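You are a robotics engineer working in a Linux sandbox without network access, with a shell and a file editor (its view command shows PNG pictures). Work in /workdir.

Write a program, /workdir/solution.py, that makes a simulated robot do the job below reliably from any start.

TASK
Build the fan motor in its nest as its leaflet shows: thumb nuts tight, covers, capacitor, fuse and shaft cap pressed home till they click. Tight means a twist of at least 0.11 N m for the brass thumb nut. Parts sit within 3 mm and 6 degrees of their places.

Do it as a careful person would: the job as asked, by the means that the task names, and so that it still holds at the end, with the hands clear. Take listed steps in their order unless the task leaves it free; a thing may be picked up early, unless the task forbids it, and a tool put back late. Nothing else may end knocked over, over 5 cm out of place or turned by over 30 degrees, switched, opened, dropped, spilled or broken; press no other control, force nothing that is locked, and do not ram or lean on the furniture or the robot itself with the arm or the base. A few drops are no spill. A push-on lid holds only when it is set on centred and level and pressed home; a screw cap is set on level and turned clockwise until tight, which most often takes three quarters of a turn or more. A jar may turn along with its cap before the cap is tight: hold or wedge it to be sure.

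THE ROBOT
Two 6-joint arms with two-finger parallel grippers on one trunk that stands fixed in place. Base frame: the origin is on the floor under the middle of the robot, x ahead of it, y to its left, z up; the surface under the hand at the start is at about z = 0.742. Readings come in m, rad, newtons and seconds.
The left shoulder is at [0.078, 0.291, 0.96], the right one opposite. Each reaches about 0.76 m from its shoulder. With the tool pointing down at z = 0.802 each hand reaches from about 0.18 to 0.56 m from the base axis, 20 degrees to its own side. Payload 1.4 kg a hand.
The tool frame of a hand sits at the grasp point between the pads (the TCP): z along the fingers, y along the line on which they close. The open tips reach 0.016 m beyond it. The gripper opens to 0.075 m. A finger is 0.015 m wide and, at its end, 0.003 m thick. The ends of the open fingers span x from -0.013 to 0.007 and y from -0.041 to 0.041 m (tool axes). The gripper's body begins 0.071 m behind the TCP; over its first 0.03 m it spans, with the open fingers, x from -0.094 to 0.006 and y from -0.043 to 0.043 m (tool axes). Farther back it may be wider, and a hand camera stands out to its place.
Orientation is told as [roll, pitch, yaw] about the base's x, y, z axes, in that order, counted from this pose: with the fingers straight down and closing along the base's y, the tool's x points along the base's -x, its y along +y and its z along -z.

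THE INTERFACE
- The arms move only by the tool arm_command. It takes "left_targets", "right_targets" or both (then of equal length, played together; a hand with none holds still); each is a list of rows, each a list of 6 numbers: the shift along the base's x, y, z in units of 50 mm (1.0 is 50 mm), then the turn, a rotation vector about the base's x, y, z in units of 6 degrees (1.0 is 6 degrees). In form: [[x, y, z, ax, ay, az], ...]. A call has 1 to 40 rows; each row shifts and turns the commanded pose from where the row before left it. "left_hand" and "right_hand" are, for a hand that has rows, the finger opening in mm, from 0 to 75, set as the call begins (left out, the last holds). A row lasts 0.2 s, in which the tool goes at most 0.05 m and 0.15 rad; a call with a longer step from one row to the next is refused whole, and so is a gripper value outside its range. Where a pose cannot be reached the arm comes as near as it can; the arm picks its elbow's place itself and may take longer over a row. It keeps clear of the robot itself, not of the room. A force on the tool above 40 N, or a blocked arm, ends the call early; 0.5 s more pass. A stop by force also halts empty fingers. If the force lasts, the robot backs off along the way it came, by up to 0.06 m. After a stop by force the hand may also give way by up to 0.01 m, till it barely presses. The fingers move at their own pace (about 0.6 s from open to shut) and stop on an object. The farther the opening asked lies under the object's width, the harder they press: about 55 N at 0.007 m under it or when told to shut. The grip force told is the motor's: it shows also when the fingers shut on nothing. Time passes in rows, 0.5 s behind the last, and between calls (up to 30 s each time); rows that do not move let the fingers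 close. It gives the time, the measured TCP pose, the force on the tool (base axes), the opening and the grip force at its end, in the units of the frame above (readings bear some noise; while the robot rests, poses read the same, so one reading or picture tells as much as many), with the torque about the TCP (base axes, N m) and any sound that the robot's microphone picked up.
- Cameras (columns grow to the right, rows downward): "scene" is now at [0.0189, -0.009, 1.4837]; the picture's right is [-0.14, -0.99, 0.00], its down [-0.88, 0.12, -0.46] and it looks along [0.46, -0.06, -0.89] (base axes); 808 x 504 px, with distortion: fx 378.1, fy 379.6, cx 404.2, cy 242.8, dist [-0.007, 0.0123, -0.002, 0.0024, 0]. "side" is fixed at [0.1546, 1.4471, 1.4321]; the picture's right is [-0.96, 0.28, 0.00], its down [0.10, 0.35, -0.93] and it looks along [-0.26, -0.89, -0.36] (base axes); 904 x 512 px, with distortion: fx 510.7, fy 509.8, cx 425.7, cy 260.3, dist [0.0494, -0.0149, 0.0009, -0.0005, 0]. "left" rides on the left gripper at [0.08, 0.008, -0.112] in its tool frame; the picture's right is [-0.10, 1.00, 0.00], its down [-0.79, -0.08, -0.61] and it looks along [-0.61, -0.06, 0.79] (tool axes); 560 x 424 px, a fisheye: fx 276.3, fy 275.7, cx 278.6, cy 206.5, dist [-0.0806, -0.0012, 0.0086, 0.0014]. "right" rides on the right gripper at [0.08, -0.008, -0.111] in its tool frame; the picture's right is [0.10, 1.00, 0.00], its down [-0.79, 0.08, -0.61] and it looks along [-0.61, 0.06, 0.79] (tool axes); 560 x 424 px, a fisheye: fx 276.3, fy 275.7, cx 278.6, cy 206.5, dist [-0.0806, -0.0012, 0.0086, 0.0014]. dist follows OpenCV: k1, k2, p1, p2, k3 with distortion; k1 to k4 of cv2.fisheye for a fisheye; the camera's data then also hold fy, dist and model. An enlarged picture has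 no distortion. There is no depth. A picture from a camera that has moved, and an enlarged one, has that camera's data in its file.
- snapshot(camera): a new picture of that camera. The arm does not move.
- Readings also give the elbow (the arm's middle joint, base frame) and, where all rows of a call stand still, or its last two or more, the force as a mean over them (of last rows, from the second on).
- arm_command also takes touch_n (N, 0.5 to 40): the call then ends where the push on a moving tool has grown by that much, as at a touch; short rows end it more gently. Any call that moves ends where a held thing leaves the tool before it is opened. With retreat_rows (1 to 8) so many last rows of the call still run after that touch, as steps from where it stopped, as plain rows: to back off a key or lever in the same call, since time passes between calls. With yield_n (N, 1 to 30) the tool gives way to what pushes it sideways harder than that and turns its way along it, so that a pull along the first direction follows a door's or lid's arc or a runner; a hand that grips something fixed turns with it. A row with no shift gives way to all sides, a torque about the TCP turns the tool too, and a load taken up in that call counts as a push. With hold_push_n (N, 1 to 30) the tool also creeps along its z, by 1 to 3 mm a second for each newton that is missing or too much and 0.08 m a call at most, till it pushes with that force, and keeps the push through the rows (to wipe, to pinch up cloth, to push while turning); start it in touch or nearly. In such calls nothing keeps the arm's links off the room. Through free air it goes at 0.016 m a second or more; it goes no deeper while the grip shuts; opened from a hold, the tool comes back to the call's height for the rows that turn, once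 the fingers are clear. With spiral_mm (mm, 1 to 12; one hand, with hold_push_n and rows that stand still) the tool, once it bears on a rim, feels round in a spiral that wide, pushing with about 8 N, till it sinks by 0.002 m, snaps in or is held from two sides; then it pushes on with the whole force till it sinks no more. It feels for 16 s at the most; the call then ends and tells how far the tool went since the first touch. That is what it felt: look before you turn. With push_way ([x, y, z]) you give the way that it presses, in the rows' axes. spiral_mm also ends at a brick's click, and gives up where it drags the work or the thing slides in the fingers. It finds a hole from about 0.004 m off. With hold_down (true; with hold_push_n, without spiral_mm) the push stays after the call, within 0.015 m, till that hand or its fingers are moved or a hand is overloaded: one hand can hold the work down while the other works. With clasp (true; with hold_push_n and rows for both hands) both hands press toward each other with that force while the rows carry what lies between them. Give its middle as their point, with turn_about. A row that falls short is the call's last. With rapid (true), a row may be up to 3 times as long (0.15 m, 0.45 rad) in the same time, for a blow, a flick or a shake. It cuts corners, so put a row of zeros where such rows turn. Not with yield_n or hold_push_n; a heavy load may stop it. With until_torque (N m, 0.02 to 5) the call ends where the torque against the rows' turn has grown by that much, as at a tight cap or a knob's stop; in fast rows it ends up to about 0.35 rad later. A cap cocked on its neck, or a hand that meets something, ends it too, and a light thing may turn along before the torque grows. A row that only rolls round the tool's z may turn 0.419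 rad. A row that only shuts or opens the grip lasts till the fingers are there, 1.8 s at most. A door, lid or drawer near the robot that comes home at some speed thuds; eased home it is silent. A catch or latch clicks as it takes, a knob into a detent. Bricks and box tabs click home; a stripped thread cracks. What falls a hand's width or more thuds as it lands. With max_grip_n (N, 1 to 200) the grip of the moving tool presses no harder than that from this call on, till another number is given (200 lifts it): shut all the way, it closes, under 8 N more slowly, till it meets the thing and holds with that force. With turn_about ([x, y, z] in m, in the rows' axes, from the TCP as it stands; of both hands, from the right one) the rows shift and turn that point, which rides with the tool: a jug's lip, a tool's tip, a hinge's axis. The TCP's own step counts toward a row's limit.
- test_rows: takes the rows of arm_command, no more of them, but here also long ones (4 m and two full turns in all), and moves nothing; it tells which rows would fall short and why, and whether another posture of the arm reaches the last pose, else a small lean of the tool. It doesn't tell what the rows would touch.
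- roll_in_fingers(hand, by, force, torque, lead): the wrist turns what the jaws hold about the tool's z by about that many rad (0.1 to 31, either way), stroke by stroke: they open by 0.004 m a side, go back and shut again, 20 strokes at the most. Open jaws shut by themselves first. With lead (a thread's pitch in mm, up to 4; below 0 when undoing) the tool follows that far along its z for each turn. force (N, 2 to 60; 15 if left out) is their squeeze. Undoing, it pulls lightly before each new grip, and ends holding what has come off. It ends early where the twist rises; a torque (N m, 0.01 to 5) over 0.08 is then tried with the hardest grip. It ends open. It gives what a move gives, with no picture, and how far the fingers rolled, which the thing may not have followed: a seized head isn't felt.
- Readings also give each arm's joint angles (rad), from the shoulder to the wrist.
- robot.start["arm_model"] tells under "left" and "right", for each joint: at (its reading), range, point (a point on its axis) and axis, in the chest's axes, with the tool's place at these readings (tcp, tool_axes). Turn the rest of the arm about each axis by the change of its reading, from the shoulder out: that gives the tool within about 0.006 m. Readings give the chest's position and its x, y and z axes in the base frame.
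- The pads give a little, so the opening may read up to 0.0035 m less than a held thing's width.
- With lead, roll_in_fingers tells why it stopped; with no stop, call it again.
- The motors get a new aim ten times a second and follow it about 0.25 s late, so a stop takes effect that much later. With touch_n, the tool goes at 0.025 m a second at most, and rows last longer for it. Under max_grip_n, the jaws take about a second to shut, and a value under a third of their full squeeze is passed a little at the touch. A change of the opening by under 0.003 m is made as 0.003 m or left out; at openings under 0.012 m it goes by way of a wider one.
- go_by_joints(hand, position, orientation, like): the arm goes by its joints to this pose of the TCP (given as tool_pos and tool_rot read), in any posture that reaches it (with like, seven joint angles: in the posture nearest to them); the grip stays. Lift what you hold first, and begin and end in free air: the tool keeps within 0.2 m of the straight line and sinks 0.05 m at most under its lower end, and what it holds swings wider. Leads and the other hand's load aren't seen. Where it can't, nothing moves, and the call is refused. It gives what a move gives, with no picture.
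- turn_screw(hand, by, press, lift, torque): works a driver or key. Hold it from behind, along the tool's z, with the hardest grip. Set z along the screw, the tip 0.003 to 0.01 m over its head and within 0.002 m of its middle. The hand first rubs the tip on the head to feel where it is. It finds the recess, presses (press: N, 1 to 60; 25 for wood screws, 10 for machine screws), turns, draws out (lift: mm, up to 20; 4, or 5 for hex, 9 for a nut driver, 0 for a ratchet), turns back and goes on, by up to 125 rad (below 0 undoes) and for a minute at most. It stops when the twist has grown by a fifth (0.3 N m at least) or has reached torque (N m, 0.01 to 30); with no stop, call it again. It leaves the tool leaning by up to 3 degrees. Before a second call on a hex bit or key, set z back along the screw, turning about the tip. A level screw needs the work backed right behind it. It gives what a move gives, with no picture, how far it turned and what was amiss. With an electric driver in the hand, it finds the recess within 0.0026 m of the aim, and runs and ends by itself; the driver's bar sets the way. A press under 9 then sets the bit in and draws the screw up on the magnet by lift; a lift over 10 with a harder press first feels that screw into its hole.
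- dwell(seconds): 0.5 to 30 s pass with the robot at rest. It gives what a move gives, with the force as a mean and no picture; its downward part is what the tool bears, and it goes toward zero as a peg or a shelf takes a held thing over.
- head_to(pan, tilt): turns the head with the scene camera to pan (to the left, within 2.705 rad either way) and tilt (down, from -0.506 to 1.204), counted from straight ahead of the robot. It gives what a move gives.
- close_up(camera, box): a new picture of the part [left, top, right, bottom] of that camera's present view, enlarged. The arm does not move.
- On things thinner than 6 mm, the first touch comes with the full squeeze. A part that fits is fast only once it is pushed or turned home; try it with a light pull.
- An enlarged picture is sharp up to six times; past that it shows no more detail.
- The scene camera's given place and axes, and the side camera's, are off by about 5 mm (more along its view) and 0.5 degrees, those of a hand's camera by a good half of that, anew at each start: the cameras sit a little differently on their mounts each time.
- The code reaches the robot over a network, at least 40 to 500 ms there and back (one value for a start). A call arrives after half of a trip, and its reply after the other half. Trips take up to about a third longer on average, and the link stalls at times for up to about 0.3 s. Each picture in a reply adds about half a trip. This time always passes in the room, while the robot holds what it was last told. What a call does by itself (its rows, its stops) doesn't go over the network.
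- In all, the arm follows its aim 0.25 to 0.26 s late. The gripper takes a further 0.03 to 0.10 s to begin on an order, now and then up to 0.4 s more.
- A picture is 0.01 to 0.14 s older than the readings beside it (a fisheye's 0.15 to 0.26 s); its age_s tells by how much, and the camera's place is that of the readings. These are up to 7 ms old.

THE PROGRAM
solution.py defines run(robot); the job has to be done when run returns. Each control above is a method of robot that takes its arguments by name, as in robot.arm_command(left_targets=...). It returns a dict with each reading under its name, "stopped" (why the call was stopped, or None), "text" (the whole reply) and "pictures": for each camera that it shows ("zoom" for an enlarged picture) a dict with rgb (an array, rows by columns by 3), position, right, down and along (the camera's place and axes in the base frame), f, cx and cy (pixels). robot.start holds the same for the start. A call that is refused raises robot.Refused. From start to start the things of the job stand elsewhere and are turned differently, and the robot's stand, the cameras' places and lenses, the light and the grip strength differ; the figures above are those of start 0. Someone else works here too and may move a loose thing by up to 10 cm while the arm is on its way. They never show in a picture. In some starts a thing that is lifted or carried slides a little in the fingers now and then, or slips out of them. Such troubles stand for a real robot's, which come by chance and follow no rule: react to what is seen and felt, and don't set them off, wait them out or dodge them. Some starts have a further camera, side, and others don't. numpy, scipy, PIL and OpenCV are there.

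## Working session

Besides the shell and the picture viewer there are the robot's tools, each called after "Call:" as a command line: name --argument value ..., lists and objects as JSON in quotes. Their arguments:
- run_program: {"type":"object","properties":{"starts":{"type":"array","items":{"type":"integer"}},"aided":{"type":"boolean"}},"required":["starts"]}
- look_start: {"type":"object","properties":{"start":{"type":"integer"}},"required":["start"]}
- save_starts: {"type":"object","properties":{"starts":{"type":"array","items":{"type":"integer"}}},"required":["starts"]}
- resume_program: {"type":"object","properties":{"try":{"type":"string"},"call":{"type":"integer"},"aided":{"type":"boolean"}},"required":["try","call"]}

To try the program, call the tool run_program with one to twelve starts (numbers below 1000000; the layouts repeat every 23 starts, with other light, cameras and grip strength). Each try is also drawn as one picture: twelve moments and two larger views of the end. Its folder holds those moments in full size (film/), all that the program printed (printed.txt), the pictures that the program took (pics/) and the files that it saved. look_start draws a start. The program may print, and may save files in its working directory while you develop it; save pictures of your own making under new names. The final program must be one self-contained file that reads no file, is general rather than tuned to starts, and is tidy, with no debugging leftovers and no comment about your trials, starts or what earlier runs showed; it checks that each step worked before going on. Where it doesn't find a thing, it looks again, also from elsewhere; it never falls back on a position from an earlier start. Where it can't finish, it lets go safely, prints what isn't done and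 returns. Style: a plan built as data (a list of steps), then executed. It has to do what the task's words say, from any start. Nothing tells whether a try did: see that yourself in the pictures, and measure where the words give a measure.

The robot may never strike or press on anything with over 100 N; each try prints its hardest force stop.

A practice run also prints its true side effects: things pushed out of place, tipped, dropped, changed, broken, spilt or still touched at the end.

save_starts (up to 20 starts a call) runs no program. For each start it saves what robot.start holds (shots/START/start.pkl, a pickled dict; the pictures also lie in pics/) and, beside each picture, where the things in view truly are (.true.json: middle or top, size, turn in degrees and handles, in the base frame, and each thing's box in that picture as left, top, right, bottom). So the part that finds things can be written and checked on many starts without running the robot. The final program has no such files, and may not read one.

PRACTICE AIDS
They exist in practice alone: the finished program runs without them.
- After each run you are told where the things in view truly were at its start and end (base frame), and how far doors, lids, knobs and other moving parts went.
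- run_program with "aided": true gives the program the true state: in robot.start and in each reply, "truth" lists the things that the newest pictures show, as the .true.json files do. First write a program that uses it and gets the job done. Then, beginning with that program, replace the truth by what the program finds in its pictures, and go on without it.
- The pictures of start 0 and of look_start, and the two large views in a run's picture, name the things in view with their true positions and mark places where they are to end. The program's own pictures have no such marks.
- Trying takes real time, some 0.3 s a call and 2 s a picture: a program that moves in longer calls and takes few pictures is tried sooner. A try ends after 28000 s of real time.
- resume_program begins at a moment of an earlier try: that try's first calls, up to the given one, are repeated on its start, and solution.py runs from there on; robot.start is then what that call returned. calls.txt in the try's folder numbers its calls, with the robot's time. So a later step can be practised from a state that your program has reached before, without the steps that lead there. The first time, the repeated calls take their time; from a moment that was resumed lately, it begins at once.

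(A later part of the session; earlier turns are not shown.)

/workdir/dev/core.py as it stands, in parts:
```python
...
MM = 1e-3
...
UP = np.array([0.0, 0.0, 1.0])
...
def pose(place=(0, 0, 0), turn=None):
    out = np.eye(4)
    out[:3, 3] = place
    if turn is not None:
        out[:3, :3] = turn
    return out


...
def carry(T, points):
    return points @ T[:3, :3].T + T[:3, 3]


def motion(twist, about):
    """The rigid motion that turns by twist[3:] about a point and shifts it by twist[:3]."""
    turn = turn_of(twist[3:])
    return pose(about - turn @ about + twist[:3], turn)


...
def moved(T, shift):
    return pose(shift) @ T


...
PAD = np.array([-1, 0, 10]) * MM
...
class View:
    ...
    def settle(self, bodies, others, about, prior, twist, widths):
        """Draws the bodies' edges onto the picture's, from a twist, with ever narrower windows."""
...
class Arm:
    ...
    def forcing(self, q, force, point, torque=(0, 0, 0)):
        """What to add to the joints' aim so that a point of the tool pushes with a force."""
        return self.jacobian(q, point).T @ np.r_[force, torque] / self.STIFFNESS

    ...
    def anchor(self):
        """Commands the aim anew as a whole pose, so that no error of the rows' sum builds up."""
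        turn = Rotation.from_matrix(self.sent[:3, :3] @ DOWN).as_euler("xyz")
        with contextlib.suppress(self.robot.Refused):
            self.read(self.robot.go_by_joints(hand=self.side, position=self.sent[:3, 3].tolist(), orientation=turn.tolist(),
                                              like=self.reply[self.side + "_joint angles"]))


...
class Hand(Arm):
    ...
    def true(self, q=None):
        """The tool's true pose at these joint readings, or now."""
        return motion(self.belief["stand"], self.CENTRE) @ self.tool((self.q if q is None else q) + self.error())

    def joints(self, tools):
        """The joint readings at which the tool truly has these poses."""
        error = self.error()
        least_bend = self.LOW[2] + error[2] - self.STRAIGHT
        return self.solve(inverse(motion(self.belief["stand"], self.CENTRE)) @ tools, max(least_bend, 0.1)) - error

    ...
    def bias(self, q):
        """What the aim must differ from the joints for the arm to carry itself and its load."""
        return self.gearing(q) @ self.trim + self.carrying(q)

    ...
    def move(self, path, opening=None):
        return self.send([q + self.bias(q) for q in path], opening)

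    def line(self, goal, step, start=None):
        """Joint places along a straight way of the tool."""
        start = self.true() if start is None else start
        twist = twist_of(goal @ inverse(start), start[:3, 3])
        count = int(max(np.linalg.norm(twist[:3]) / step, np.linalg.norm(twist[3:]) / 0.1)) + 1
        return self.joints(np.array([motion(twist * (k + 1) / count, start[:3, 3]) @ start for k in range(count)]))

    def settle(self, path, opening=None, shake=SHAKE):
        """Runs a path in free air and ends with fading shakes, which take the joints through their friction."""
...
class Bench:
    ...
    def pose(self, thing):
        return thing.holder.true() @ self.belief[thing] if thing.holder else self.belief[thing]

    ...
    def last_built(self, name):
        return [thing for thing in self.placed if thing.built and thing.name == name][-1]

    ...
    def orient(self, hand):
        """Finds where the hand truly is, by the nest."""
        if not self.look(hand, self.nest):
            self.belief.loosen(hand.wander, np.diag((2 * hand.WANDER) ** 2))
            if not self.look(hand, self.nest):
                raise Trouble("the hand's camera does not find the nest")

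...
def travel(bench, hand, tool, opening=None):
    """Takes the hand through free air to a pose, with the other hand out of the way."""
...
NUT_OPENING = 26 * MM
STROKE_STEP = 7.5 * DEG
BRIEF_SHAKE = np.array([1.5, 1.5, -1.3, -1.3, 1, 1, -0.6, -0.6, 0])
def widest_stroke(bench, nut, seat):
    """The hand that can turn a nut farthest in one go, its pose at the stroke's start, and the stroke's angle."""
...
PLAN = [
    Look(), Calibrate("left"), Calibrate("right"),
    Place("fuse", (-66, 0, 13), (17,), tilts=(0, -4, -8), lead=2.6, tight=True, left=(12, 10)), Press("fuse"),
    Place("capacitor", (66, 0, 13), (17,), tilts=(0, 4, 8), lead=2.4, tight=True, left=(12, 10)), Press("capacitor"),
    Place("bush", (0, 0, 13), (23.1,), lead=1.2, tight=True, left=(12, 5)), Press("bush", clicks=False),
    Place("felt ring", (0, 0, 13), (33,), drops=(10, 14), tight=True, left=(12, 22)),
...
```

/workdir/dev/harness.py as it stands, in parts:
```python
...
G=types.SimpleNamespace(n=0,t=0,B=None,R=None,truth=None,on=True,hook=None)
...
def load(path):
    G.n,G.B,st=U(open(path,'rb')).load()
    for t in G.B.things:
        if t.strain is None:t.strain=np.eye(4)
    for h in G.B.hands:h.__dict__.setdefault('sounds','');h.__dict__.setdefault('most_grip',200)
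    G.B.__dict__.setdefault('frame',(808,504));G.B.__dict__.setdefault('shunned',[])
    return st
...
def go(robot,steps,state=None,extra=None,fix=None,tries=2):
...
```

```bash
cd /workdir; ls runs/047_start173 | head -30; ls runs/047_start173/film; cat dev/v2.py; sed -n 1,122p src/45_arm.py
```

```text
anchor.txt
calls.txt
core_used.py
film
film.png
log.txt
look_1067.jpg
look_1068.jpg
look_1072.jpg
look_1074.jpg
look_1079.jpg
look_1082.jpg
look_1083.jpg
look_1093.jpg
look_1094.jpg
look_1099.jpg
look_1100.jpg
look_113.jpg
look_114.jpg
look_119.jpg
look_12.jpg
look_1202.jpg
look_1203.jpg
look_1207.jpg
look_1209.jpg
look_121.jpg
look_1216.jpg
look_1219.jpg
look_1220.jpg
look_123.jpg
00_0s.png
01_86s.png
02_205s.png
03_329s.png
04_515s.png
05_796s.png
06_1216s.png
07_1501s.png
08_1850s.png
09_2277s.png
10_3120s.png
11_3587s.png
# contact sheet across runs: v2.py SIZE run:n run:rn ... (zoom factor with run:rn*2)
import sys,cv2,glob,numpy as np
S=int(sys.argv[1]);ims=[]
for a in sys.argv[2:]:
    run,n=a.split(':');z=1
    if '*' in n:n,z=n.split('*');z=float(z)
    d=sorted(glob.glob(f'/workdir/runs/*_start{run}' if '_' not in run else f'/workdir/runs/{run}'))[-1]
    if n[0]=='r':im=(255*(cv2.imread(f'{d}/raw_{n[1:]}.png')[::-1,::-1]/255.)**.75).astype(np.uint8)
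    else:im=cv2.imread(f'{d}/look_{n}.jpg')
    h,w=im.shape[:2];im=im[int(h/2-h/2/z):int(h/2+h/2/z),int(w/2-w/2/z):int(w/2+w/2/z)]
    im=cv2.resize(im,(S,S),interpolation=cv2.INTER_AREA);cv2.putText(im,a,(4,16),0,.55,(0,255,255),2);ims.append(im)
c=min(len(ims),1700//S)
while len(ims)%c:ims.append(ims[0]*0)
cv2.imwrite('/workdir/pics/a.png',np.vstack([np.hstack(ims[k:k+c]) for k in range(0,len(ims),c)]))


# ---------------------------------------------------------------- an arm

FULL_GRIP, LIGHT_GRIP = 200, 9      # N


class Arm:
    """An arm's joints, from the base to the wrist's roll, and its commands."""

    LINKS = [(2, (0.02, 0, 0)), (1, (0, 0, 0.264)), (1, (0.245, 0, 0.06)), (1, (0.074, 0, 0)),
             (2, (0, 0, 0)), (0, (0.1662, 0, -0.044))]
    TOOL = spin(1, np.pi / 2)
    LOW = np.array([-1.9, -0.7, -1.17, -1.53, -1.53, -2.05])
    HIGH = np.array([1.9, 2.0, 1.47, 1.53, 1.53, 2.05])
    STRAIGHT = -np.arctan2(0.245, 0.06)
    STRETCH = np.array([0, -0.49, 1, -0.51, 0, 0])      # bends the elbow and leaves the tool's direction and height
    STIFFNESS = np.array([80, 80, 80, 10, 10, 10.0])

    def __init__(self, robot, side):
        self.robot, self.side = robot, side
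        self.sign = 1 if side == "left" else -1
        self.base = np.array([0.06, 0.3 * self.sign, 0.9604])
        self.rest = np.array([1.35 * self.sign, -0.03, 0.21, 1.39, 0, 0])
        self.sounds, self.most_grip = "", FULL_GRIP
        self.read(robot.start)
        self.aim, self.sent = self.q, self.reading

    def read(self, reply):
        turn = Rotation.from_euler("xyz", reply[self.side + "_tool_rot"]).as_matrix() @ DOWN
        self.reading = pose(reply[self.side + "_tool_pos"], turn)
        self.q = self.solve(self.reading)
        self.wrench = np.r_[reply[self.side + "_ft_force"], reply[self.side + "_torque"]]
        self.width, self.squeeze = reply[self.side + "_gripper_width"], reply[self.side + "_grasp_force"]
        self.sounds += "".join(line for line in reply.get("text", "").splitlines() if line.startswith("heard"))
        self.reply = reply

    def chain(self, q):
        """The places and axes of the joints, the TCP's place last, and the tool's pose."""
        turn, places, axes = np.eye(3), [np.broadcast_to(self.base, q.shape[:-1] + (3,))], []
        for k, (axis, link) in enumerate(self.LINKS):
            turn = turn @ spin(axis, q[..., k])
            axes.append(turn[..., axis])
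            places.append(places[-1] + turn @ link)
        tool = np.broadcast_to(np.eye(4), q.shape[:-1] + (4, 4)).copy()
        tool[..., :3, :3], tool[..., :3, 3] = turn @ self.TOOL, places[-1]
        return np.stack(places, -2), np.stack(axes, -2), tool

    def tool(self, q):
        return self.chain(q)[2]

    def solve(self, tool, least_bend=0.0):
        """The joints for tool poses; out of reach, the elbow comes out as straight as it may be."""
        turn = tool[..., :3, :3] @ self.TOOL.T
        wrist = tool[..., :3, 3] - turn @ self.LINKS[5][1] - self.base
        yaw = np.arctan2(wrist[..., 1], wrist[..., 0])
        turn = spin(2, -yaw) @ turn
        pitch = np.arctan2(-turn[..., 2, 0], turn[..., 0, 0])
        out = np.hypot(wrist[..., 0], wrist[..., 1]) - 0.02 - 0.074 * np.cos(pitch)
        up = wrist[..., 2] + 0.074 * np.sin(pitch)
        upper, fore = 0.264, np.hypot(0.245, 0.06)
        bend = np.arccos(np.clip((out ** 2 + up ** 2 - upper ** 2 - fore ** 2) / (2 * upper * fore), -1, 1))
        bend = np.maximum(bend, least_bend)
        shoulder = np.arctan2(out, up) - np.arctan2(fore * np.sin(bend), upper + fore * np.cos(bend))
        elbow = bend + self.STRAIGHT
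        return np.stack([yaw, shoulder, elbow, pitch - shoulder - elbow, np.arcsin(np.clip(turn[..., 1, 0], -1, 1)),
                         np.arctan2(-turn[..., 1, 2], turn[..., 1, 1])], -1)

    def slack(self, q):
        """How far the joints are from their nearest limit."""
        return np.minimum(q - self.LOW, self.HIGH - q).min(-1)

    def jacobian(self, q, point=(0, 0, 0)):
        places, axes, tool = self.chain(q)
        return np.c_[np.cross(axes, carry(tool, np.array(point)) - places[:-1]), axes].T

    def forcing(self, q, force, point, torque=(0, 0, 0)):
        """What to add to the joints' aim so that a point of the tool pushes with a force."""
        return self.jacobian(q, point).T @ np.r_[force, torque] / self.STIFFNESS

    def rows(self, aims):
        """Rows of arm_command through these joint aims, with more put in where a step is too long."""
        rows = []
        for aim in aims:
            for count in itertools.count(1):
                poses = np.r_[[self.sent], self.tool(np.linspace(self.aim, aim, count + 1)[1:])]
                shifts = np.diff(poses[:, :3, 3], axis=0)
                turns = vector_of(poses[1:, :3, :3] @ poses[:-1, :3, :3].transpose(0, 2, 1))
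                if np.linalg.norm(shifts, axis=1).max() < 0.047 and np.linalg.norm(turns, axis=1).max() < 0.145:
                    break
            rows += np.c_[shifts / 0.05, turns / (6 * DEG)].tolist()
            self.aim, self.sent = aim, poses[-1]
        return rows

    def follow(self, path, opening=None, most_grip=FULL_GRIP):
        """Runs through joint places, a row each at least; returns why it was stopped, if it was."""
        path = path + np.outer(np.maximum(self.LOW[2] + 0.04 - np.array(path)[:, 2], 0), self.STRETCH)
        rows = self.rows(np.clip(path, self.LOW - [0, 0.3, 0, 0, 0, 0], self.HIGH))
        options = {}
        if opening is not None:
            options[self.side + "_hand"] = float(np.clip(opening / MM, 0, 75))
            if most_grip != self.most_grip:
                options["max_grip_n"] = self.most_grip = most_grip
        for k in range(0, len(rows), 40):
            try:
                self.read(self.robot.arm_command(**{self.side + "_targets": rows[k:k + 40]}, **options))
            except self.robot.Refused as refusal:
                self.aim, self.sent = self.q, self.reading
                self.anchor()
                raise Trouble(f"a move was refused: {refusal}") from refusal
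            if stopped := self.reply["stopped"]:
                self.aim, self.sent = self.q, self.reading
                self.anchor()
                return stopped
        return None

    def anchor(self):
        """Commands the aim anew as a whole pose, so that no error of the rows' sum builds up."""
        turn = Rotation.from_matrix(self.sent[:3, :3] @ DOWN).as_euler("xyz")
        with contextlib.suppress(self.robot.Refused):
            self.read(self.robot.go_by_joints(hand=self.side, position=self.sent[:3, 3].tolist(), orientation=turn.tolist(),
                                              like=self.reply[self.side + "_joint angles"]))
```

```bash
cd /workdir; cat src/20_models.py
```

```text
# ---------------------------------------------------------------- the things of the job

STANDING, LYING, UPSIDE_DOWN, ON_EDGE = range(4)
ATTITUDES = np.eye(3), spin(1, np.pi / 2), spin(0, np.pi), spin(0, np.pi / 2)


@dataclass
class Mark:
    """Pairs of close places on a face (mm), some of which differ in brightness by over `level` if its sign is 1, and none if it is -1."""
    pairs: np.ndarray
    normal: np.ndarray
    sign: int
    level: float


@dataclass(eq=False)
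class Kind:
    """A sort of thing. Its z is up when it is built in, from its foot; sizes are in mm."""
    solids: list
    colours: tuple          # dark and bright end of each of its colours, in balanced light
    holds: tuple = ()       # how far down, as heights over its foot, the fingertips may reach; the best first
    jaws: tuple = (0, 0)    # its width there along x and y
    turns: int = 0          # how many turns about z leave it the same; 0 if it is round
    reversible: bool = False
    stands: bool = True     # whether it is likely to be found standing
    lies: bool = False
    marks: tuple = ()       # what tells its ends apart
    squash: float = 99.0    # how far under its width the fingers are sent
    thumb: tuple = ()       # the opening with which the fingertips press on it, and at what height
    weight: float = 0.0     # N

    def __post_init__(self):
        self.corners = np.vstack([solid.corners for solid in self.solids])
        self.height = self.corners[:, 2].max()
        self.middle = UP * self.height / 2
        self.radius = np.linalg.norm(self.corners - self.middle, axis=1).max()
        self.skin = np.vstack([solid.skin() for solid in self.solids if np.ptp(solid.z) > MM])
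        self.bulk = max(self.solids, key=lambda solid: solid.half.prod())
        self.square = abs(self.height / 2 - self.bulk.half[1]) < 2 * MM
        self.attitudes = [STANDING, LYING] + [UPSIDE_DOWN] * (not self.reversible and not self.marks) + [ON_EDGE] * (self.turns == 2 and not self.square)

    def attitude(self, T):
        """How it rests at a pose, as far as its outline shows."""
        if abs(T[2, 2]) > 0.7 or abs(T[2, 1]) > 0.7 and self.turns == 2 and self.square:
            return UPSIDE_DOWN if T[2, 2] < 0 and UPSIDE_DOWN in self.attitudes else STANDING
        return ON_EDGE if abs(T[2, 1]) > 0.7 and ON_EDGE in self.attitudes else LYING

    def turned_over(self, T, angle=np.pi):
        return T @ motion(np.r_[0, 0, 0, angle, 0, 0], self.middle)

    def resting(self, place, yaw, attitude):
        """Its pose on the table with its bulk over a place; if it lies, with its top toward `yaw`."""
        turn = spin(2, yaw) @ ATTITUDES[attitude]
        height = -((self.corners - self.bulk.middle) @ turn[2]).min()
        return pose(np.r_[place[:2], TABLE_Z + height] - turn @ self.bulk.middle, turn)


def four(x, y):
    return [(x, y), (-x, y), (-x, -y), (x, -y)]


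def label(x, y, z, *bands):
    """Marks for a box: large print on its top, bands with and without print on its broad faces, and none elsewhere."""
    def patch(normal, sign, xs, ys, zs, lag=(0, 0.6, 0)):
        grid = np.array(list(itertools.product(xs, ys, zs)))
        return Mark(np.array([grid - lag, grid + lag]), np.array(normal), sign, 0.08)

    across, deep = np.linspace(-0.65 * y, 0.65 * y, 21), np.linspace(-0.3 * x, 0.3 * x, 6)
    return (patch(UP, 1, deep, across, [z]), patch(-UP, -1, deep, across, [0]),
            *(patch((0, side, 0), -1, deep, [side * y], np.linspace(0.2 * z, 0.8 * z, 21), (0, 0, 0.6)) for side in (1, -1)),
            *(patch((side, 0, 0), sign, [side * x], across, np.linspace(low, high, 6)) for side in (1, -1) for sign, low, high in bands))


def mouth(radius, step, height):
    """Marks for a cap: the edge of a hole in its foot and a step round its top, and neither at the other end."""
    ring = spin(2, np.arange(48) * np.pi / 24)[:, :, 0]
    ends = [Mark(np.array([ring * 3, ring * 5.3]) + UP * z, -sign * UP, sign, 0.3) for z, sign in ((0, 1), (height, -1))]
    return (*ends, *(Mark(np.array([[radius * way + UP * (z + up + lag) for way in arc for up in np.linspace(-0.7, 0.7, 8)] for lag in (-0.3, 0.3)]),
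                          arc[3], sign, 0.025) for arc in np.split(ring, 8) for z, sign in ((step, 1), (height - step, -1))))


def cover(colour):
    return Kind([Prism(21.2, (0, 20.5), bore=19, bevel=0.4, shows="tbs"),
                 Prism(21.2, (20.5, 22.5), bore=5.1, bevel=0.4, mouth=0.8, shows="tT"),
                 Prism(11.5, (22, 25), bore=8.8, bevel=0.4, mouth=0.8, shows="tT")],
                (colour,), holds=(10, 14, 17), jaws=(42.4, 42.4), thumb=(31, 22.5))


POSTS = four(31.5, 31.5)
MAT = (77, 94, 76)
GREEN = ((48, 59, 47), (92, 112, 91))
BROWN = ((66, 48, 40), (128, 94, 78))
WOOD = ((105, 70, 38), (200, 146, 92))
STEEL = ((115, 110, 102), (215, 210, 204))
PAPER = ((160, 152, 132), (240, 232, 210))
BLACK = ((20, 21, 19), (82, 78, 75))

NEST = Kind([Prism((92.5, 52.4), (0, 9.6), 0.3), Prism((79.9, 39.8), (9.6, 13), 8, shows="t"),
             Prism(10.6, (12.6, 23.1), bore=8.55, bevel=0.4, mouth=0.8, shows="tsT"),
             Prism((12.4, 22.5), (13, 17), 0.3, bore=(9.5, 19.6), at=(66, 0), shows="tbTBo"),
             Prism((10.45, 14.5), (13, 17), 0.3, bore=(7.55, 11.6), at=(-66, 0), shows="tbTBo"),
             *(Prism(6, (13, 49.85), at=at) for at in POSTS),
             *(Prism(2.32, (49.8, 88), at=at, shows="s") for at in POSTS),
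             *(Prism(2.5, (88, 100), at=at, bevel=0.8, shows="tso") for at in POSTS),
             *(Prism(2.8, (12.4, 15.1), at=at, shows="t") for at in four(86.2, 46.2)),
             *(Prism((16.8, 6.4), (9.6, 12.4), 0.3, at=at, shows="") for at in four(75.7, 46.2)),
             *(Prism((6.2, 10.7), (9.6, 12.4), 0.3, at=at, shows="") for at in four(86.3, 29.1))],
            (WOOD, STEEL), turns=1)

KINDS = {
    "stator": Kind([Prism(40, (12, 30), 8.2, bore=23.5), Prism(34.8, (0, 12), bore=26, shows=""),
                    Prism(34.8, (30, 41.5), bore=26, bevel=3, shows="to"),
                    *(Prism(3, (29.9, 30), at=at, shows="t") for at in POSTS)],
                   (((100, 50, 20), (215, 125, 62)), BLACK), holds=(32,), jaws=(69.6, 69.6), turns=4, weight=5.6),
    "shield": Kind([Prism(40, (15.8, 18.8), 8.2, bore=4.8, shows="tb"),
                    Prism(10.55, (18.4, 28.7), bore=8.55, bevel=0.4, mouth=0.8, shows="tsT"),
                    *(Prism(6, (0, 15.8), at=at, bore=2.9, shows="bs") for at in POSTS),
                    *(Prism(2.85, (18.7, 18.8), at=at, shows="t") for at in POSTS),
                    *(Prism(5.2, (18.7, 18.8), at=at, shows="t") for at in ((29, 0), (0, 29), (-29, 0), (0, -29)))],
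                   (STEEL,), holds=(20.3,), jaws=(21.1, 21.1), turns=4, weight=0.7),
    "rotor": Kind([Prism(4, (0, 33.3), bevel=1.2, shows="bs"), Prism(22.5, (33.3, 55.6), bevel=1.55, shows="tbso"),
                   Prism(21, (33.3, 55.6), shows="tb"), Prism(4, (54.4, 135), bevel=1.2, shows="ts")],
                  (STEEL,), holds=(68, 90, 112, 14), jaws=(8, 8), lies=True, weight=2.6),
    "blue cover": cover(((25, 42, 62), (88, 118, 168))),
    "black cover": cover(BLACK),
    "felt ring": Kind([Prism(18, (0, 16), bore=11.2, bevel=0.3)], (((115, 106, 82), (228, 210, 168)),),
                      holds=(8, 11), jaws=(36, 36), reversible=True, squash=3.5, thumb=(27, 16)),
    "capacitor": Kind([Prism((9, 19), (0, 30), 0.9, bevel=0.9)], (BLACK, ((70, 66, 62), (118, 110, 102))), holds=(12,), jaws=(18, 38), turns=2, thumb=(0, 30),
                      stands=False, lies=True, marks=label(9, 19, 30, (1, 19, 25), (-1, 2.5, 6))),
    "fuse": Kind([Prism((7, 11), (0, 24), 0.6, bevel=0.6)], (((125, 120, 108), (240, 232, 218)),),
                 holds=(9,), jaws=(14, 22), turns=2, thumb=(0, 24), stands=False, lies=True, marks=label(7, 11, 24, (1, 15.5, 19.5), (-1, 13.1, 13.9), (-1, 2.5, 5.5))),
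    "shaft cap": Kind([Prism(7.5, (0, 20.1), bevel=0.4, shows="tbso"), Prism(7.2, (20.1, 21.7), shows="to"),
                       Prism(4.8, (21.7, 23.3), shows="")], (((112, 88, 14), (232, 190, 54)),),
                      holds=(6,), jaws=(15, 15), thumb=(0, 23.3), stands=False, lies=True, marks=mouth(7.4, 20, 23.3)),
    "spacer": Kind([Prism(8, (0, 12), bore=4.5, bevel=0.4, mouth=0.8, shows="tbsT")], (((55, 16, 12), (175, 76, 65)),),
                   holds=(3.5, 5.5), jaws=(16, 16), thumb=(10, 12), reversible=True),
    "nut": Kind([Prism(8.7, (3.7, 14), bore=2.9, mouth=0.8, shows="tbT"), Prism(8.97, (4.5, 13.2), bore=8, shows="s"),
                 Prism(6.4, (0, 3.7), bore=2.9, shows="bs")],
                (((52, 43, 12), (235, 200, 95)),), holds=(4,), jaws=(18, 18)),
    "bush": Kind([Prism(8, (0, 20), bore=4.5, bevel=0.4, mouth=0.8, shows="tbsT")], (((42, 27, 8), (215, 158, 90)),),
                 holds=(12,), jaws=(16, 16), thumb=(10, 20), reversible=True),
    "stand": Kind([Prism(33.4, (0, 7.8), bevel=0.5), Prism(26.1, (7.8, 44.8), bore=4.8, bevel=0.5, shows="tsT")],
                  (WOOD,), holds=(28, 35), jaws=(52.2, 52.2), turns=1, weight=0.7),
}

LEAFLET = Hull([(x, y, z) for x in (-215, 215) for y, z in ((0, 0), (160, 260), (165, 0))])
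LEAFLET_FACE = np.array([(x, 0.615 * z, z) for x in np.arange(-0.215, 0.22, 0.012) for z in np.arange(0, 0.265, 0.012)])
SHELF = Hull(list(itertools.product((-110, 168), (-435, 435), (800, 863))))
SHELF_EDGE = np.array([(x, y, z) for y in np.arange(-0.435, 0.44, 0.015) for x, z in (
    *((0.168, z) for z in np.linspace(0.8, 0.863, 5)), *((x, 0.863) for x in np.arange(0.033, 0.16, 0.015)))])

FINGER = [(6.5, 0, 16), (-5.5, 0, 16), (6.5, 3, 16), (-5.5, 3, 16), (-19, 0, 0), (-19, 7, 0), (7, 7, 0), (7, 0, -70),
          (7, 29, -70), (7, 27, -48), (-64, 0, -42), (-64, 26, -42), (-90, 0, -65), (-90, 29, -65)]
FINGERTIPS = np.array([(6.5, 0, 16), (-5.5, 0, 16)]) * MM
PAD = np.array([-1, 0, 10]) * MM
SIGHT = np.array([-0.55, 0, 0.83])
OPEN_FINGERS = [Wire([(x, side * (37.5 + y), z) for x, y, z in line]) for side in (1, -1) for line in (
    [(6.3, 0, 15.6), (-4.5, 0, 15.5), (-12.2, 0, 7.5), (-18.9, 0, -0.6), (-31.8, 0, -20.7), (-45, 0, -40.8)],
    [(7.8, 1.8, 13.6), (7.8, 3, 7.6), (7.9, 4.2, -0.4)])]
HAND_BODY = [Hull(list(itertools.product(*box))) for box in (
    ((-95, 8), (-46, 46), (-64, -102)), ((-80, -8), (-36, 36), (-100, -270)),
    ((0, 80), (-14, 14), (-117, -131)))]
HAND_BODY.append(Hull(np.array(list(itertools.product((-12, 12), (-20, 20), (-12, 12)))) @ spin(1, 38 * DEG) + (87, 0, -121.5)))
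VIEW_CONE = Hull([(80 + x, y, -112) for x, y in four(6, 12)] + [(36 + x, y, -44) for x, y in four(10, 14)])


@functools.lru_cache(None)
def fingers(opening_mm):
    return [Hull([(x, side * (y + opening_mm / 2), z) for x, y, z in FINGER]) for side in (1, -1)]


def gripper(opening):
    return fingers(round(opening / MM)) + HAND_BODY
```

```bash
cd /workdir; python dev/v2.py 560 047_start173:1202 047_start173:1234 047_start173:1307; grep -n -i "mo block\|lifted\|pushed" runs/047_start173/printed.txt | head; sed -n 1236,1275p runs/047_start173/calls.txt | cut -c1-200
```

```text
1236 2791.3 s arm_command
1237 2792.2 s go_by_joints
1238 2796.4 s arm_command
1239 2803.0 s arm_command
1240 2803.9 s go_by_joints
1241 2807.9 s arm_command
1242 2812.0 s arm_command
1243 2818.7 s arm_command
1244 2819.6 s go_by_joints
1245 2823.8 s arm_command
1246 2827.9 s arm_command
1247 2834.4 s arm_command
1248 2835.3 s go_by_joints
1249 2839.3 s arm_command
1250 2843.4 s arm_command
1251 2850.1 s arm_command
1252 2851.0 s go_by_joints
1253 2854.9 s arm_command
1254 2859.2 s arm_command
1255 2865.7 s arm_command
1256 2866.7 s go_by_joints
1257 2870.6 s arm_command
1258 2874.7 s arm_command
1259 2881.2 s arm_command
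1260 2882.2 s go_by_joints
1261 2886.1 s arm_command
1262 2890.2 s arm_command
1263 2896.8 s arm_command
1264 2897.7 s go_by_joints
1265 2901.6 s arm_command
1266 2905.8 s arm_command
1267 2912.4 s arm_command
1268 2913.3 s go_by_joints
1269 2917.4 s arm_command
1270 2921.3 s arm_command
1271 2925.5 s arm_command
1272 2931.8 s arm_command
1273 2932.7 s go_by_joints
1274 2936.9 s arm_command
1275 2939.0 s arm_command
```

View /workdir/pics/a.png

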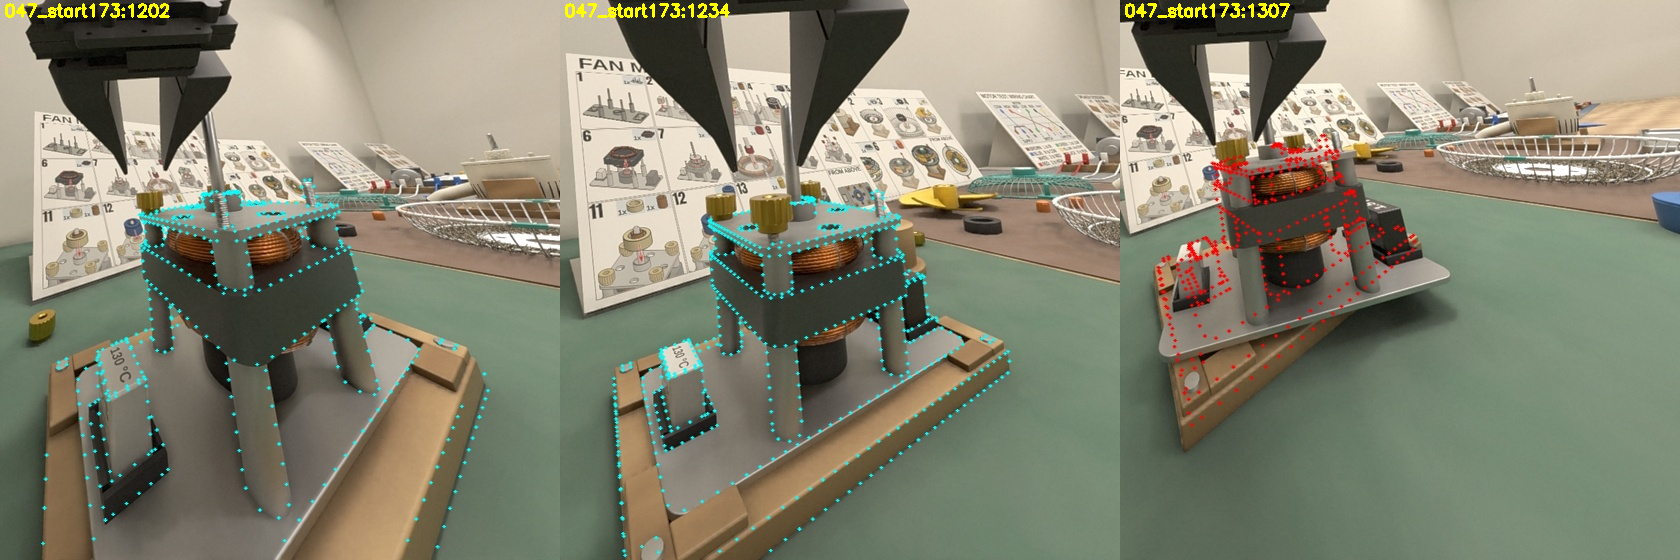

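```bash
cd /workdir; cat dev/harness.py; ls runs/047_start173/state_s2*; tail -c 2500 runs/047_start173/printed.txt; cat solution.py
```

```text
"""dev harness: logging, overlays, state pickles"""
import sys,os,pickle,io,types,traceback,time
sys.path.insert(0,'/workdir/dev')
import numpy as np,cv2
np.set_printoptions(precision=1,suppress=True,linewidth=200)
C=types.ModuleType('core');sys.modules['core']=C
_src=open('/workdir/dev/core.py').read();open('core_used.py','w').write(_src);exec(compile(_src,os.path.abspath('core_used.py'),'exec'),C.__dict__)
from core import *
G=types.SimpleNamespace(n=0,t=0,B=None,R=None,truth=None,on=True,hook=None)
LOG=open('log.txt','w',buffering=1)
def log(*a): print(G.n,'%.0fs'%G.t,*a,file=LOG)
class Proxy:
    def __init__(s,r): s._r=r;s.start=r.start;s.Refused=r.Refused
    def __getattr__(s,k):
        f=getattr(s._r,k)
        def g(**kw):
            G.n+=1;r=f(**kw);G.t=r.get('time_s',G.t);G.last=r
            if r.get('truth'):G.truth=r['truth']
            if r.get('stopped'):log('STOPPED',r['stopped'])
            for line in r.get('text','').split('\n'):
                if line and not line.startswith(('left','right','chest','head pan','time_s','stopped','stops so far')) and k!='close_up':log('TEXT',line[:260])
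            return r
        return g
class P(pickle.Pickler):
    def persistent_id(s,o):
        if isinstance(o,Proxy):return 'robot'
        if isinstance(o,C.Kind):return next(k for k,v in {**KINDS,'nest':NEST}.items() if v is o)
        if isinstance(o,C.View):return 'none'
class U(pickle.Unpickler):
    def persistent_load(s,k): return G.R if k=='robot' else None if k=='none' else {**KINDS,'nest':NEST}[k]
def save(tag,*st):
    with open(f'state_{tag}_{G.n}.pkl','wb') as f:P(f).dump((G.n,G.B,st))
def load(path):
    G.n,G.B,st=U(open(path,'rb')).load()
    for t in G.B.things:
        if t.strain is None:t.strain=np.eye(4)
    for h in G.B.hands:h.__dict__.setdefault('sounds','');h.__dict__.setdefault('most_grip',200)
    G.B.__dict__.setdefault('frame',(808,504));G.B.__dict__.setdefault('shunned',[])
    return st
def rel(T):
    N=G.B.pose(G.B.nest);L=inverse(N)@T;p=L[:3,3]/MM;p[2]=(T[2,3]-TABLE_Z)/MM
    return 'at %s tilt %s yaw %.1f'%(p,np.degrees(L[:2,2]),np.degrees(np.arctan2(L[1,0],L[0,0])))
def held(h): return next((t for t in G.B.things if t.holder is h),None) if G.B else None
def wrapm(cls,name,after=None,before=None):
    f=getattr(cls,name)
    def g(*a,**k):
        x=before(*a,**k) if before else None
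        r=f(*a,**k)
        if after:after(r,x,*a,**k)
        return r
    setattr(cls,name,g)
def a_send(r,x,h,aims,*a,**k):
    if G.B is None or G.B.nest.lost:return
    t=held(h);who=[f.name for f in traceback.extract_stack()[:-2] if f.name not in('g','move','send','feel')][-2:]
    log(' ',h.side[0],'.'.join(who),len(aims),rel(G.B.pose(t)) if t else 'tcp %s'%(h.true()[:3,3]/MM),'F',h.wrench[:3],'w%.1f g%.0f'%(h.width/MM,h.squeeze),'Tz%.2f'%h.wrench[5] if 'stroke' in who else '')
wrapm(C.Hand,'send',a_send)
NL=open('nudge.txt','w',buffering=1)
def a_nudge(r,x,h,point,shift): print(*np.round(np.r_[x[0]*1e3,(x[1]-x[0])*1e3,(h.aim-x[0])*1e3,(h.q-x[0])*1e3,h.bias(h.q)*1e3,shift*1e3,(carry(h.true(),point)-carry(h.true(x[0]),point))*1e3,h.wrench[2]],2),file=NL)
wrapm(C.Hand,'nudge',a_nudge,lambda h,*a:(h.q,h.aim))
def a_fit(r,x,*a,**k): G.fit=r
wrapm(C.View,'fit',a_fit)
def a_study(r,x,B,h,V,t,*a,**k):
    f=G.fit;tw=twist_of(f.motion,f.about)
    log('   see',t.name,'ok' if r else 'NO','sup %.2f n%d'%(f.support,f.count),'d',tw[:3]/MM,tw[3:]/DEG,rel(B.pose(t)) if t is not B.nest else '')
    if not hasattr(V,'im'):V.im=(255*(V.rgb/255.)**.75).astype(np.uint8);pickle.dump((dict(rgb=None,f=V.f,cx=V.centre[0],cy=V.centre[1]),V.camera,h.true(),h.width,t.name,x),open(f'v_{G.n}.pkl','wb'));cv2.imwrite(f'raw_{G.n}.png',V.rgb[...,::-1])
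    cam=V.camera;V.camera=h.camera()
    Pt,_=V.edges(B.bodies(B.group(t)),B.in_the_way(h,V,t),8)
    for u in V.project(Pt):cv2.circle(V.im,tuple(int(round(x*16)) for x in u),18,((255,0,255) if t.holder else (0,255,255)) if r else (255,0,0),-1,cv2.LINE_AA,4)
    V.camera=cam;cv2.imwrite(f'look_{G.n}.jpg',V.im[::-1,::-1,::-1])
wrapm(C.Bench,'study',a_study,lambda B,h,V,t,*a,**k:B.pose(t))
def a_plan(p,x,B,t,*a,**k):
    pit=lambda T:np.arctan2(-T[2,0],-T[2,2])/DEG
    log('PLAN',t.name,p and '%s pitch %.0f>%.0f final %s cost %.1f open %.0f goal %s'%(p.hand.side,pit(B.pose(t)@p.grasp),pit(p.tool),p.final,p.cost,p.opening/MM,rel(p.goal)))
wrapm(C,'plan_carry',a_plan);wrapm(C,'plan_held',a_plan);wrapm(C,'plan_aside',a_plan);wrapm(C,'plan_rough',a_plan)
wrapm(C.Bench,'read_marks',lambda r,x,B,h,t:t.kind.marks and log('   marks %.1f>%.1f'%(x,t.sure),'FLIP'*(not r)),lambda B,h,t:t.sure)
C.print=lambda *a:log('PRINT',*a)
wrapm(C.Bench,'recognise',lambda r,x,B,h,t:r or log('OTHERWISE',t.name,rel(B.pose(t))))
def a_over(S,x,B):
    G.S=S;cv2.imwrite(f'over_{G.n}.png',S.view.rgb[...,::-1])
wrapm(C.Bench,'overview',a_over)
def a_survey(r,x,B,*a,**k):
    G.B=B;log('SURVEY lost',[t.name for t in B.things if t.lost])
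    V=G.S.view;im=V.rgb.copy()
    for u in V.project(V.edges(B.bodies(B.present()),(),4)[0]):cv2.circle(im,tuple(int(round(x*16)) for x in u),10,(255,0,255),-1,cv2.LINE_AA,4)
    cv2.imwrite(f'survey_{G.n}.jpg',im[...,::-1]);G.S=None
wrapm(C.Bench,'survey',a_survey)
wrapm(C.Bench,'aim_camera',lambda r,x,B,h:log('mount',r,'%.2f'%G.fit.support,twist_of(G.fit.motion,G.fit.about)*1e3))
def a_anchor(r,x,h):
    if G.B and not G.B.nest.lost:print(G.n,h.side[0],'refused'*(x[2] is h.reply),(h.reading-x[0])[:3,3]*1e3,'trim',h.trim*1e3,'dt %.1f'%(G.t-x[1]),file=AL)
AL=open('anchor.txt','w',buffering=1);wrapm(C.Arm,'anchor',a_anchor,lambda h:(h.reading,G.t,h.reply))
def a_cal(r,x,B,h): log('offsets',h.side,h.error()*1e3,'trim',h.trim*1e3)
wrapm(C,'calibrate',a_cal)
wrapm(C,'turn_nut',lambda r,x,h,st,se,sw,an:log('TWIST %.3f sweep %.0f lean %.0f asked %.1f turns'%(r,sw/DEG,angle_between(st[:3,2],-UP)/DEG,an/6.28)))
wrapm(C,'fetch',lambda r,x,*a,**k:save('f%02d'%G.k,*r))
def go(robot,steps,state=None,extra=None,fix=None,tries=2):
    C.TRIES=tries
    G.R=Proxy(robot);k=-1;skip=None
    try:
        if state:
            import glob
            st=load(sorted(glob.glob(f'/workdir/runs/{state[0]}*/state_*_{state[1]}.pkl'))[-1])
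            if st:
                f=C.fetch
                def once(*a,**kw): C.fetch=f;return st
                C.fetch=once
            if fix:fix(G.B)
        else: G.B=C.Bench(G.R,[s.part for s in PLAN if isinstance(s,Place)])
        for k in steps:
            G.k=k
            if k==skip:continue
            if C.fetch.__name__!='once':save('s%02d'%k)
            log('==== STEP',k,PLAN[k]);open('mem.txt','a').write('%d cpu %.0f peak %.0f\n'%(k,time.process_time(),__import__('resource').getrusage(0).ru_maxrss/1024))
            if not C.perform(G.B,PLAN[k]):
                print('GAVE UP at',k,PLAN[k],'call',G.n)
                if k not in(3,4,5,6,15,21,23,25,27,33,34):break
                skip=k+1 if k in(3,5,33) else None
        save('s%02d'%(k+1))
        if extra:extra(G.B)
        else:
            with tolerated():C.clear_hands(G.B)
        print('done',G.n,'calls')
    except Exception as e:
        log(traceback.format_exc());print('FAIL at call',G.n,repr(e)[:200])
runs/047_start173/state_s20_487.pkl
runs/047_start173/state_s21_536.pkl
runs/047_start173/state_s22_1068.pkl
runs/047_start173/state_s23_1094.pkl
runs/047_start173/state_s24_1203.pkl
runs/047_start173/state_s25_1231.pkl
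runs/047_start173/state_s26_1353.pkl
runs/047_start173/state_s27_1544.pkl
GAVE UP at 25 screw the thumb nut tight call 1353
GAVE UP at 26 set the nut in call 1544
done 1544 calls
import sys;sys.path.insert(0,'/workdir/dev')
from harness import *
def run(robot):
    def extra(B):
        for h in B.hands:
            h.robot=G.R;h.read(robot.start);h.aim,h.sent=h.q,h.reading
        L,R=B.hands
        sv=lambda n,p:cv2.imwrite(n+'.png',p['rgb'][...,::-1])
        tip=carry(R.true(),FINGERTIPS[0])
        V=R.picture(tip[None],0.035);cv2.imwrite('hand.png',V.rgb[::-1,::-1,::-1])
        print('tip',rel(pose(tip)),R.q.round(3).tolist())
        for k,(sw,pi) in enumerate(((-0.5,0.9),)):
            T=vantage(B,L,tip,0.3,sw,pi)
            L.anchor();L.settle(route(B,L,L.joints(T),0.075),0.075)
            V=L.picture(np.array([tip]),0.035);cv2.imwrite('tip0.png',V.rgb[::-1,::-1,::-1])
        p=robot.start['pictures'].get('scene') or G.R.snapshot(camera='scene')['pictures']['scene']
        u=View(p,camera_of(p)).project(tip)
        sv('side0',G.R.close_up(camera='scene',box=np.r_[u-35,u+35].tolist())['pictures']['zoom'])
    go(robot,[],('047_start180',211),extra)
```

```bash
cd /workdir; cat > solution.py <<'E'
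import sys;sys.path.insert(0,'/workdir/dev')
from harness import *
def run(robot):
    def extra(B):
        r=G.R.snapshot(camera='scene')
        for t in r['truth']:print(t)
    go(robot,[],('047_start173',1231),extra)
E
ls shots | head -3; ls shots/0/pics; python - <<'E'
import json,glob
f=glob.glob('/workdir/shots/0/pics/*scene*.true.json')[0]
print(json.dumps(json.load(open(f)))[:1500])
E
```

```text
0
1
10
000_left.json
000_left.png
000_left.true.json
000_right.json
000_right.png
000_right.true.json
000_scene.json
000_scene.png
000_scene.true.json
000_side.json
000_side.png
000_side.true.json
{"time_s": 0.0, "things": [{"name": "stator", "centre": [0.415, 0.197, 0.763], "size": [0.08, 0.08, 0.042], "yaw": 93.0, "tilt": 0, "foot_top_z": [0.742, 0.784], "box": [262, 226, 303, 267]}, {"name": "rotor", "centre": [0.228, -0.089, 0.809], "size": [0.045, 0.045, 0.135], "yaw": 179.0, "tilt": 0, "foot_top_z": [0.742, 0.877], "box": [419, 291, 443, 322]}, {"name": "front motor shield", "centre": [0.378, -0.149, 0.756], "size": [0.08, 0.08, 0.029], "yaw": -91.0, "tilt": 0, "foot_top_z": [0.742, 0.771], "box": [425, 224, 468, 263]}, {"name": "bronze bush", "centre": [0.33, 0.227, 0.752], "size": [0.016, 0.016, 0.02], "yaw": -24.0, "tilt": 0, "foot_top_z": [0.742, 0.762], "box": [263, 281, 274, 292]}, {"name": "felt ring", "centre": [0.327, 0.165, 0.75], "size": [0.036, 0.036, 0.016], "yaw": 34.0, "tilt": 0, "foot_top_z": [0.742, 0.758], "box": [289, 275, 309, 295]}, {"name": "red spacer", "centre": [0.456, -0.113, 0.748], "size": [0.016, 0.016, 0.012], "yaw": -16.0, "tilt": 0, "foot_top_z": [0.742, 0.754], "box": [419, 211, 427, 220]}, {"name": "bronze bush", "centre": [0.535, 0.214, 0.752], "size": [0.016, 0.016, 0.02], "yaw": -158.0, "tilt": 0, "foot_top_z": [0.742, 0.762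]}, {"name": "felt ring", "centre": [0.258, 0.174, 0.75], "size": [0.036, 0.036, 0.016], "yaw": -10.0, "tilt": 0, "foot_top_z": [0.742, 0.758], "box": [285, 308, 306, 328]}, {"name": "red spacer", "centre": [0.49, 0.253, 0.748], "size": [0.016, 0.016, 0.012], "yaw": -175.0, "tilt": 0, "foot_top_z": [0.742, 
```

Call:
resume_program --try "047_start173" --call 1231 --aided true

```text
start 173: the program ran to its end; ended at 2777 s after 1 calls; force stops 0; side effects: none; picture: runs/049_start173/film.png
truly, at the start (base frame, m): stator middle [0.446, 0.083, 0.763], turned 127.0 degrees; rotor middle [0.76, -0.158, 0.809], turned 172.0 degrees; front motor shield middle [0.636, -0.243, 0.756], turned -61.0 degrees; bronze bush middle [0.259, -0.015, 0.752], turned 141.0 degrees; felt ring middle [0.411, -0.194, 0.75], turned 9.0 degrees; red spacer middle [0.52, -0.308, 0.748], turned 19.0 degrees; bronze bush middle [0.59, 0.044, 0.752], turned -90.0 degrees; felt ring middle [0.38, 0.02, 0.75], turned 107.0 degrees; red spacer middle [0.48, -0.229, 0.748], turned -151.0 degrees; brass thumb nut middle [0.551, 0.076, 0.749], turned 86.0 degrees; brass thumb nut middle [0.787, -0.155, 0.749], turned -166.0 degrees; brass thumb nut middle [0.632, -0.007, 0.749], turned -35.0 degrees; brass thumb nut middle [0.528, -0.186, 0.749], turned -69.0 degrees; black bearing cover middle [0.473, -0.144, 0.754], turned -1.0 degrees; blue bearing cover middle [0.614, -0.357, 0.754], turned 28.0 degrees; black capacitor middle [0.383, -0.122, 0.751], turned 19.0 degrees
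truly, at the end (base frame, m): stator middle [0.546, -0.067, 0.801], turned 135.0 degrees; rotor middle [0.546, -0.067, 0.824], turned -157.0 degrees; front motor shield middle [0.546, -0.067, 0.824], turned -45.0 degrees; bronze bush middle [0.259, -0.015, 0.752], turned 141.0 degrees; felt ring middle [0.547, -0.066, 0.763], turned -54.0 degrees; red spacer middle [0.547, -0.067, 0.817], turned 34.0 degrees; bronze bush middle [0.547, -0.066, 0.765], turned -71.0 degrees; felt ring middle [0.38, 0.02, 0.75], turned 107.0 degrees; red spacer middle [0.547, -0.067, 0.784], turned -174.0 degrees; brass thumb nut middle [0.502, -0.066, 0.84], turned 71.0 degrees; brass thumb nut middle [0.787, -0.155, 0.749], turned -166.0 degrees; brass thumb nut middle [0.591, -0.066, 0.836], turned -23.0 degrees; brass thumb nut middle [0.547, -0.022, 0.836], turned -116.0 degrees; black bearing cover middle [0.547, -0.066, 0.768], turned -28.0 degrees; blue bearing cover middle [0.614, -0.357, 0.754], turned 28.0 degrees; black capacitor middle [0.593, -0.113, 0.77], turned -44.0 degrees
{'name': 'stator', 'centre': [0.546, -0.067, 0.801], 'size': [0.08, 0.08, 0.042], 'yaw': 135.0, 'tilt': 0, 'foot_top_z': [0.78, 0.822]}
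{'name': 'rotor', 'centre': [0.546, -0.067, 0.824], 'size': [0.045, 0.045, 0.135], 'yaw': -157.0, 'tilt': 0, 'foot_top_z': [0.756, 0.891]}
{'name': 'front motor shield', 'centre': [0.546, -0.067, 0.824], 'size': [0.08, 0.08, 0.029], 'yaw': -45.0, 'tilt': 0, 'foot_top_z': [0.81, 0.839]}
{'name': 'bronze bush', 'centre': [0.259, -0.015, 0.752], 'size': [0.016, 0.016, 0.02], 'yaw': 141.0, 'tilt': 0, 'foot_top_z': [0.742, 0.762]}
{'name': 'felt ring', 'centre': [0.547, -0.066, 0.763], 'size': [0.036, 0.036, 0.016], 'yaw': -54.0, 'tilt': 0, 'foot_top_z': [0.755, 0.771]}
{'name': 'red spacer', 'centre': [0.547, -0.067, 0.817], 'size': [0.016, 0.016, 0.012], 'yaw': 34.0, 'tilt': 0, 'foot_top_z': [0.811, 0.823]}
{'name': 'bronze bush', 'centre': [0.547, -0.066, 0.765], 'size': [0.016, 0.016, 0.02], 'yaw': -71.0, 'tilt': 0, 'foot_top_z': [0.755, 0.775]}
{'name': 'felt ring', 'centre': [0.38, 0.02, 0.75], 'size': [0.036, 0.036, 0.016], 'yaw': 107.0, 'tilt': 0, 'foot_top_z': [0.742, 0.758]}
{'name': 'red spacer', 'centre': [0.547, -0.067, 0.784], 'size': [0.016, 0.016, 0.012], 'yaw': -174.0, 'tilt': 0, 'foot_top_z': [0.778, 0.789]}
{'name': 'brass thumb nut', 'centre': [0.502, -0.066, 0.84], 'size': [0.018, 0.018, 0.014], 'yaw': 71.0, 'tilt': 0, 'foot_top_z': [0.833, 0.847]}
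{'name': 'brass thumb nut', 'centre': [0.787, -0.155, 0.749], 'size': [0.018, 0.018, 0.014], 'yaw': -166.0, 'tilt': 0, 'foot_top_z': [0.742, 0.756]}
{'name': 'brass thumb nut', 'centre': [0.591, -0.066, 0.836], 'size': [0.018, 0.018, 0.014], 'yaw': -23.0, 'tilt': 0, 'foot_top_z': [0.829, 0.843]}
{'name': 'brass thumb nut', 'centre': [0.547, -0.022, 0.836], 'size': [0.018, 0.018, 0.014], 'yaw': -116.0, 'tilt': 0, 'foot_top_z': [0.829, 0.843]}
{'name': 'black bearing cover', 'centre': [0.547, -0.066, 0.768], 'size': [0.042, 0.042, 0.025], 'yaw': -28.0, 'tilt': 0, 'foot_top_z': [0.755, 0.78]}
{'name': 'blue bearing cover', 'centre': [0.614, -0.357, 0.754], 'size': [0.042, 0.042, 0.025], 'yaw': 28.0, 'tilt': 0, 'foot_top_z': [0.742, 0.767]}
{'name': 'black capacitor', 'centre': [0.593, -0.113, 0.77], 'size': [0.018, 0.038, 0.03], 'yaw': -44.0, 'tilt': 0, 'foot_top_z': [0.755, 0.785]}
done 1232 calls
```

```bash
cd /workdir; cat > solution.py <<'E'
import sys;sys.path.insert(0,'/workdir/dev')
from harness import *
def run(robot):
    def extra(B):
        nut=B.last_built('nut');seat=carry(B.pose(B.nest),np.array(PLAN[25].seat)*MM)
        hand,start,sweep=widest_stroke(B,nut,seat)
        def tr():
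            T=G.R.snapshot(camera='scene')['truth']
            s=next(t for t in T if 'shield' in t['name']);n=min((t for t in T if 'nut' in t['name']),key=lambda t:np.linalg.norm(np.array(t['centre'])-seat))
            return '[%d %d %d t%d y%d n%d/%d]'%(*np.round((np.array(s['centre'])-[.546,-.067,.824])*1e3),s['tilt'],s['yaw']+45,round(n['centre'][2]*1e3-836),n['yaw'])
        over=moved(start,UP*.024);travel(B,hand,over,NUT_OPENING);B.orient(hand)
        def arc(end,step,rise=0):
            turns=np.linspace(0,end,round(end/step)+1)
            return hand.joints(np.array([motion(np.r_[UP*rise,-UP*turn],seat)@start for turn in turns]))
        hand.settle(hand.line(start,6*MM))
        whole,raised=arc(sweep,STROKE_STEP),arc(sweep,STROKE_STEP,7*MM)
        print('q',whole[[0,8,16]].round(2).tolist())
        for name,op,down in (('light',15,0),('light',15,0),('ldown',15,3),('ldown',15,3),('down',0,3),('down',0,3),('full',0,0),('full',0,0),('full',0,0)):
            hand.anchor()
            for _ in range(3):
                if np.linalg.norm((hand.true()-start)[:3,3])<4*MM:break
                hand.settle(hand.line(start,6*MM))
            out=[]
            for k,leg in enumerate((whole[:5],whole[5:9],whole[9:13],whole[13:])):
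                hand.move([q+hand.forcing(q,-UP*down*(k>0 or i>2),PAD) for i,q in enumerate(leg)],op*MM)
                out.append(tr()+' %.2f'%hand.wrench[5])
            print(name,'g%.0f'%hand.squeeze,*out)
            back=raised[np.abs(whole-hand.q).sum(1).argmin()::-1]
            hand.settle([*[hand.aim-hand.bias(hand.aim)],*back,whole[0]],NUT_OPENING,BRIEF_SHAKE)
            print('   back',tr())
    go(robot,[],('047_start173',1231),extra)
E
```

```text
(no output)
```

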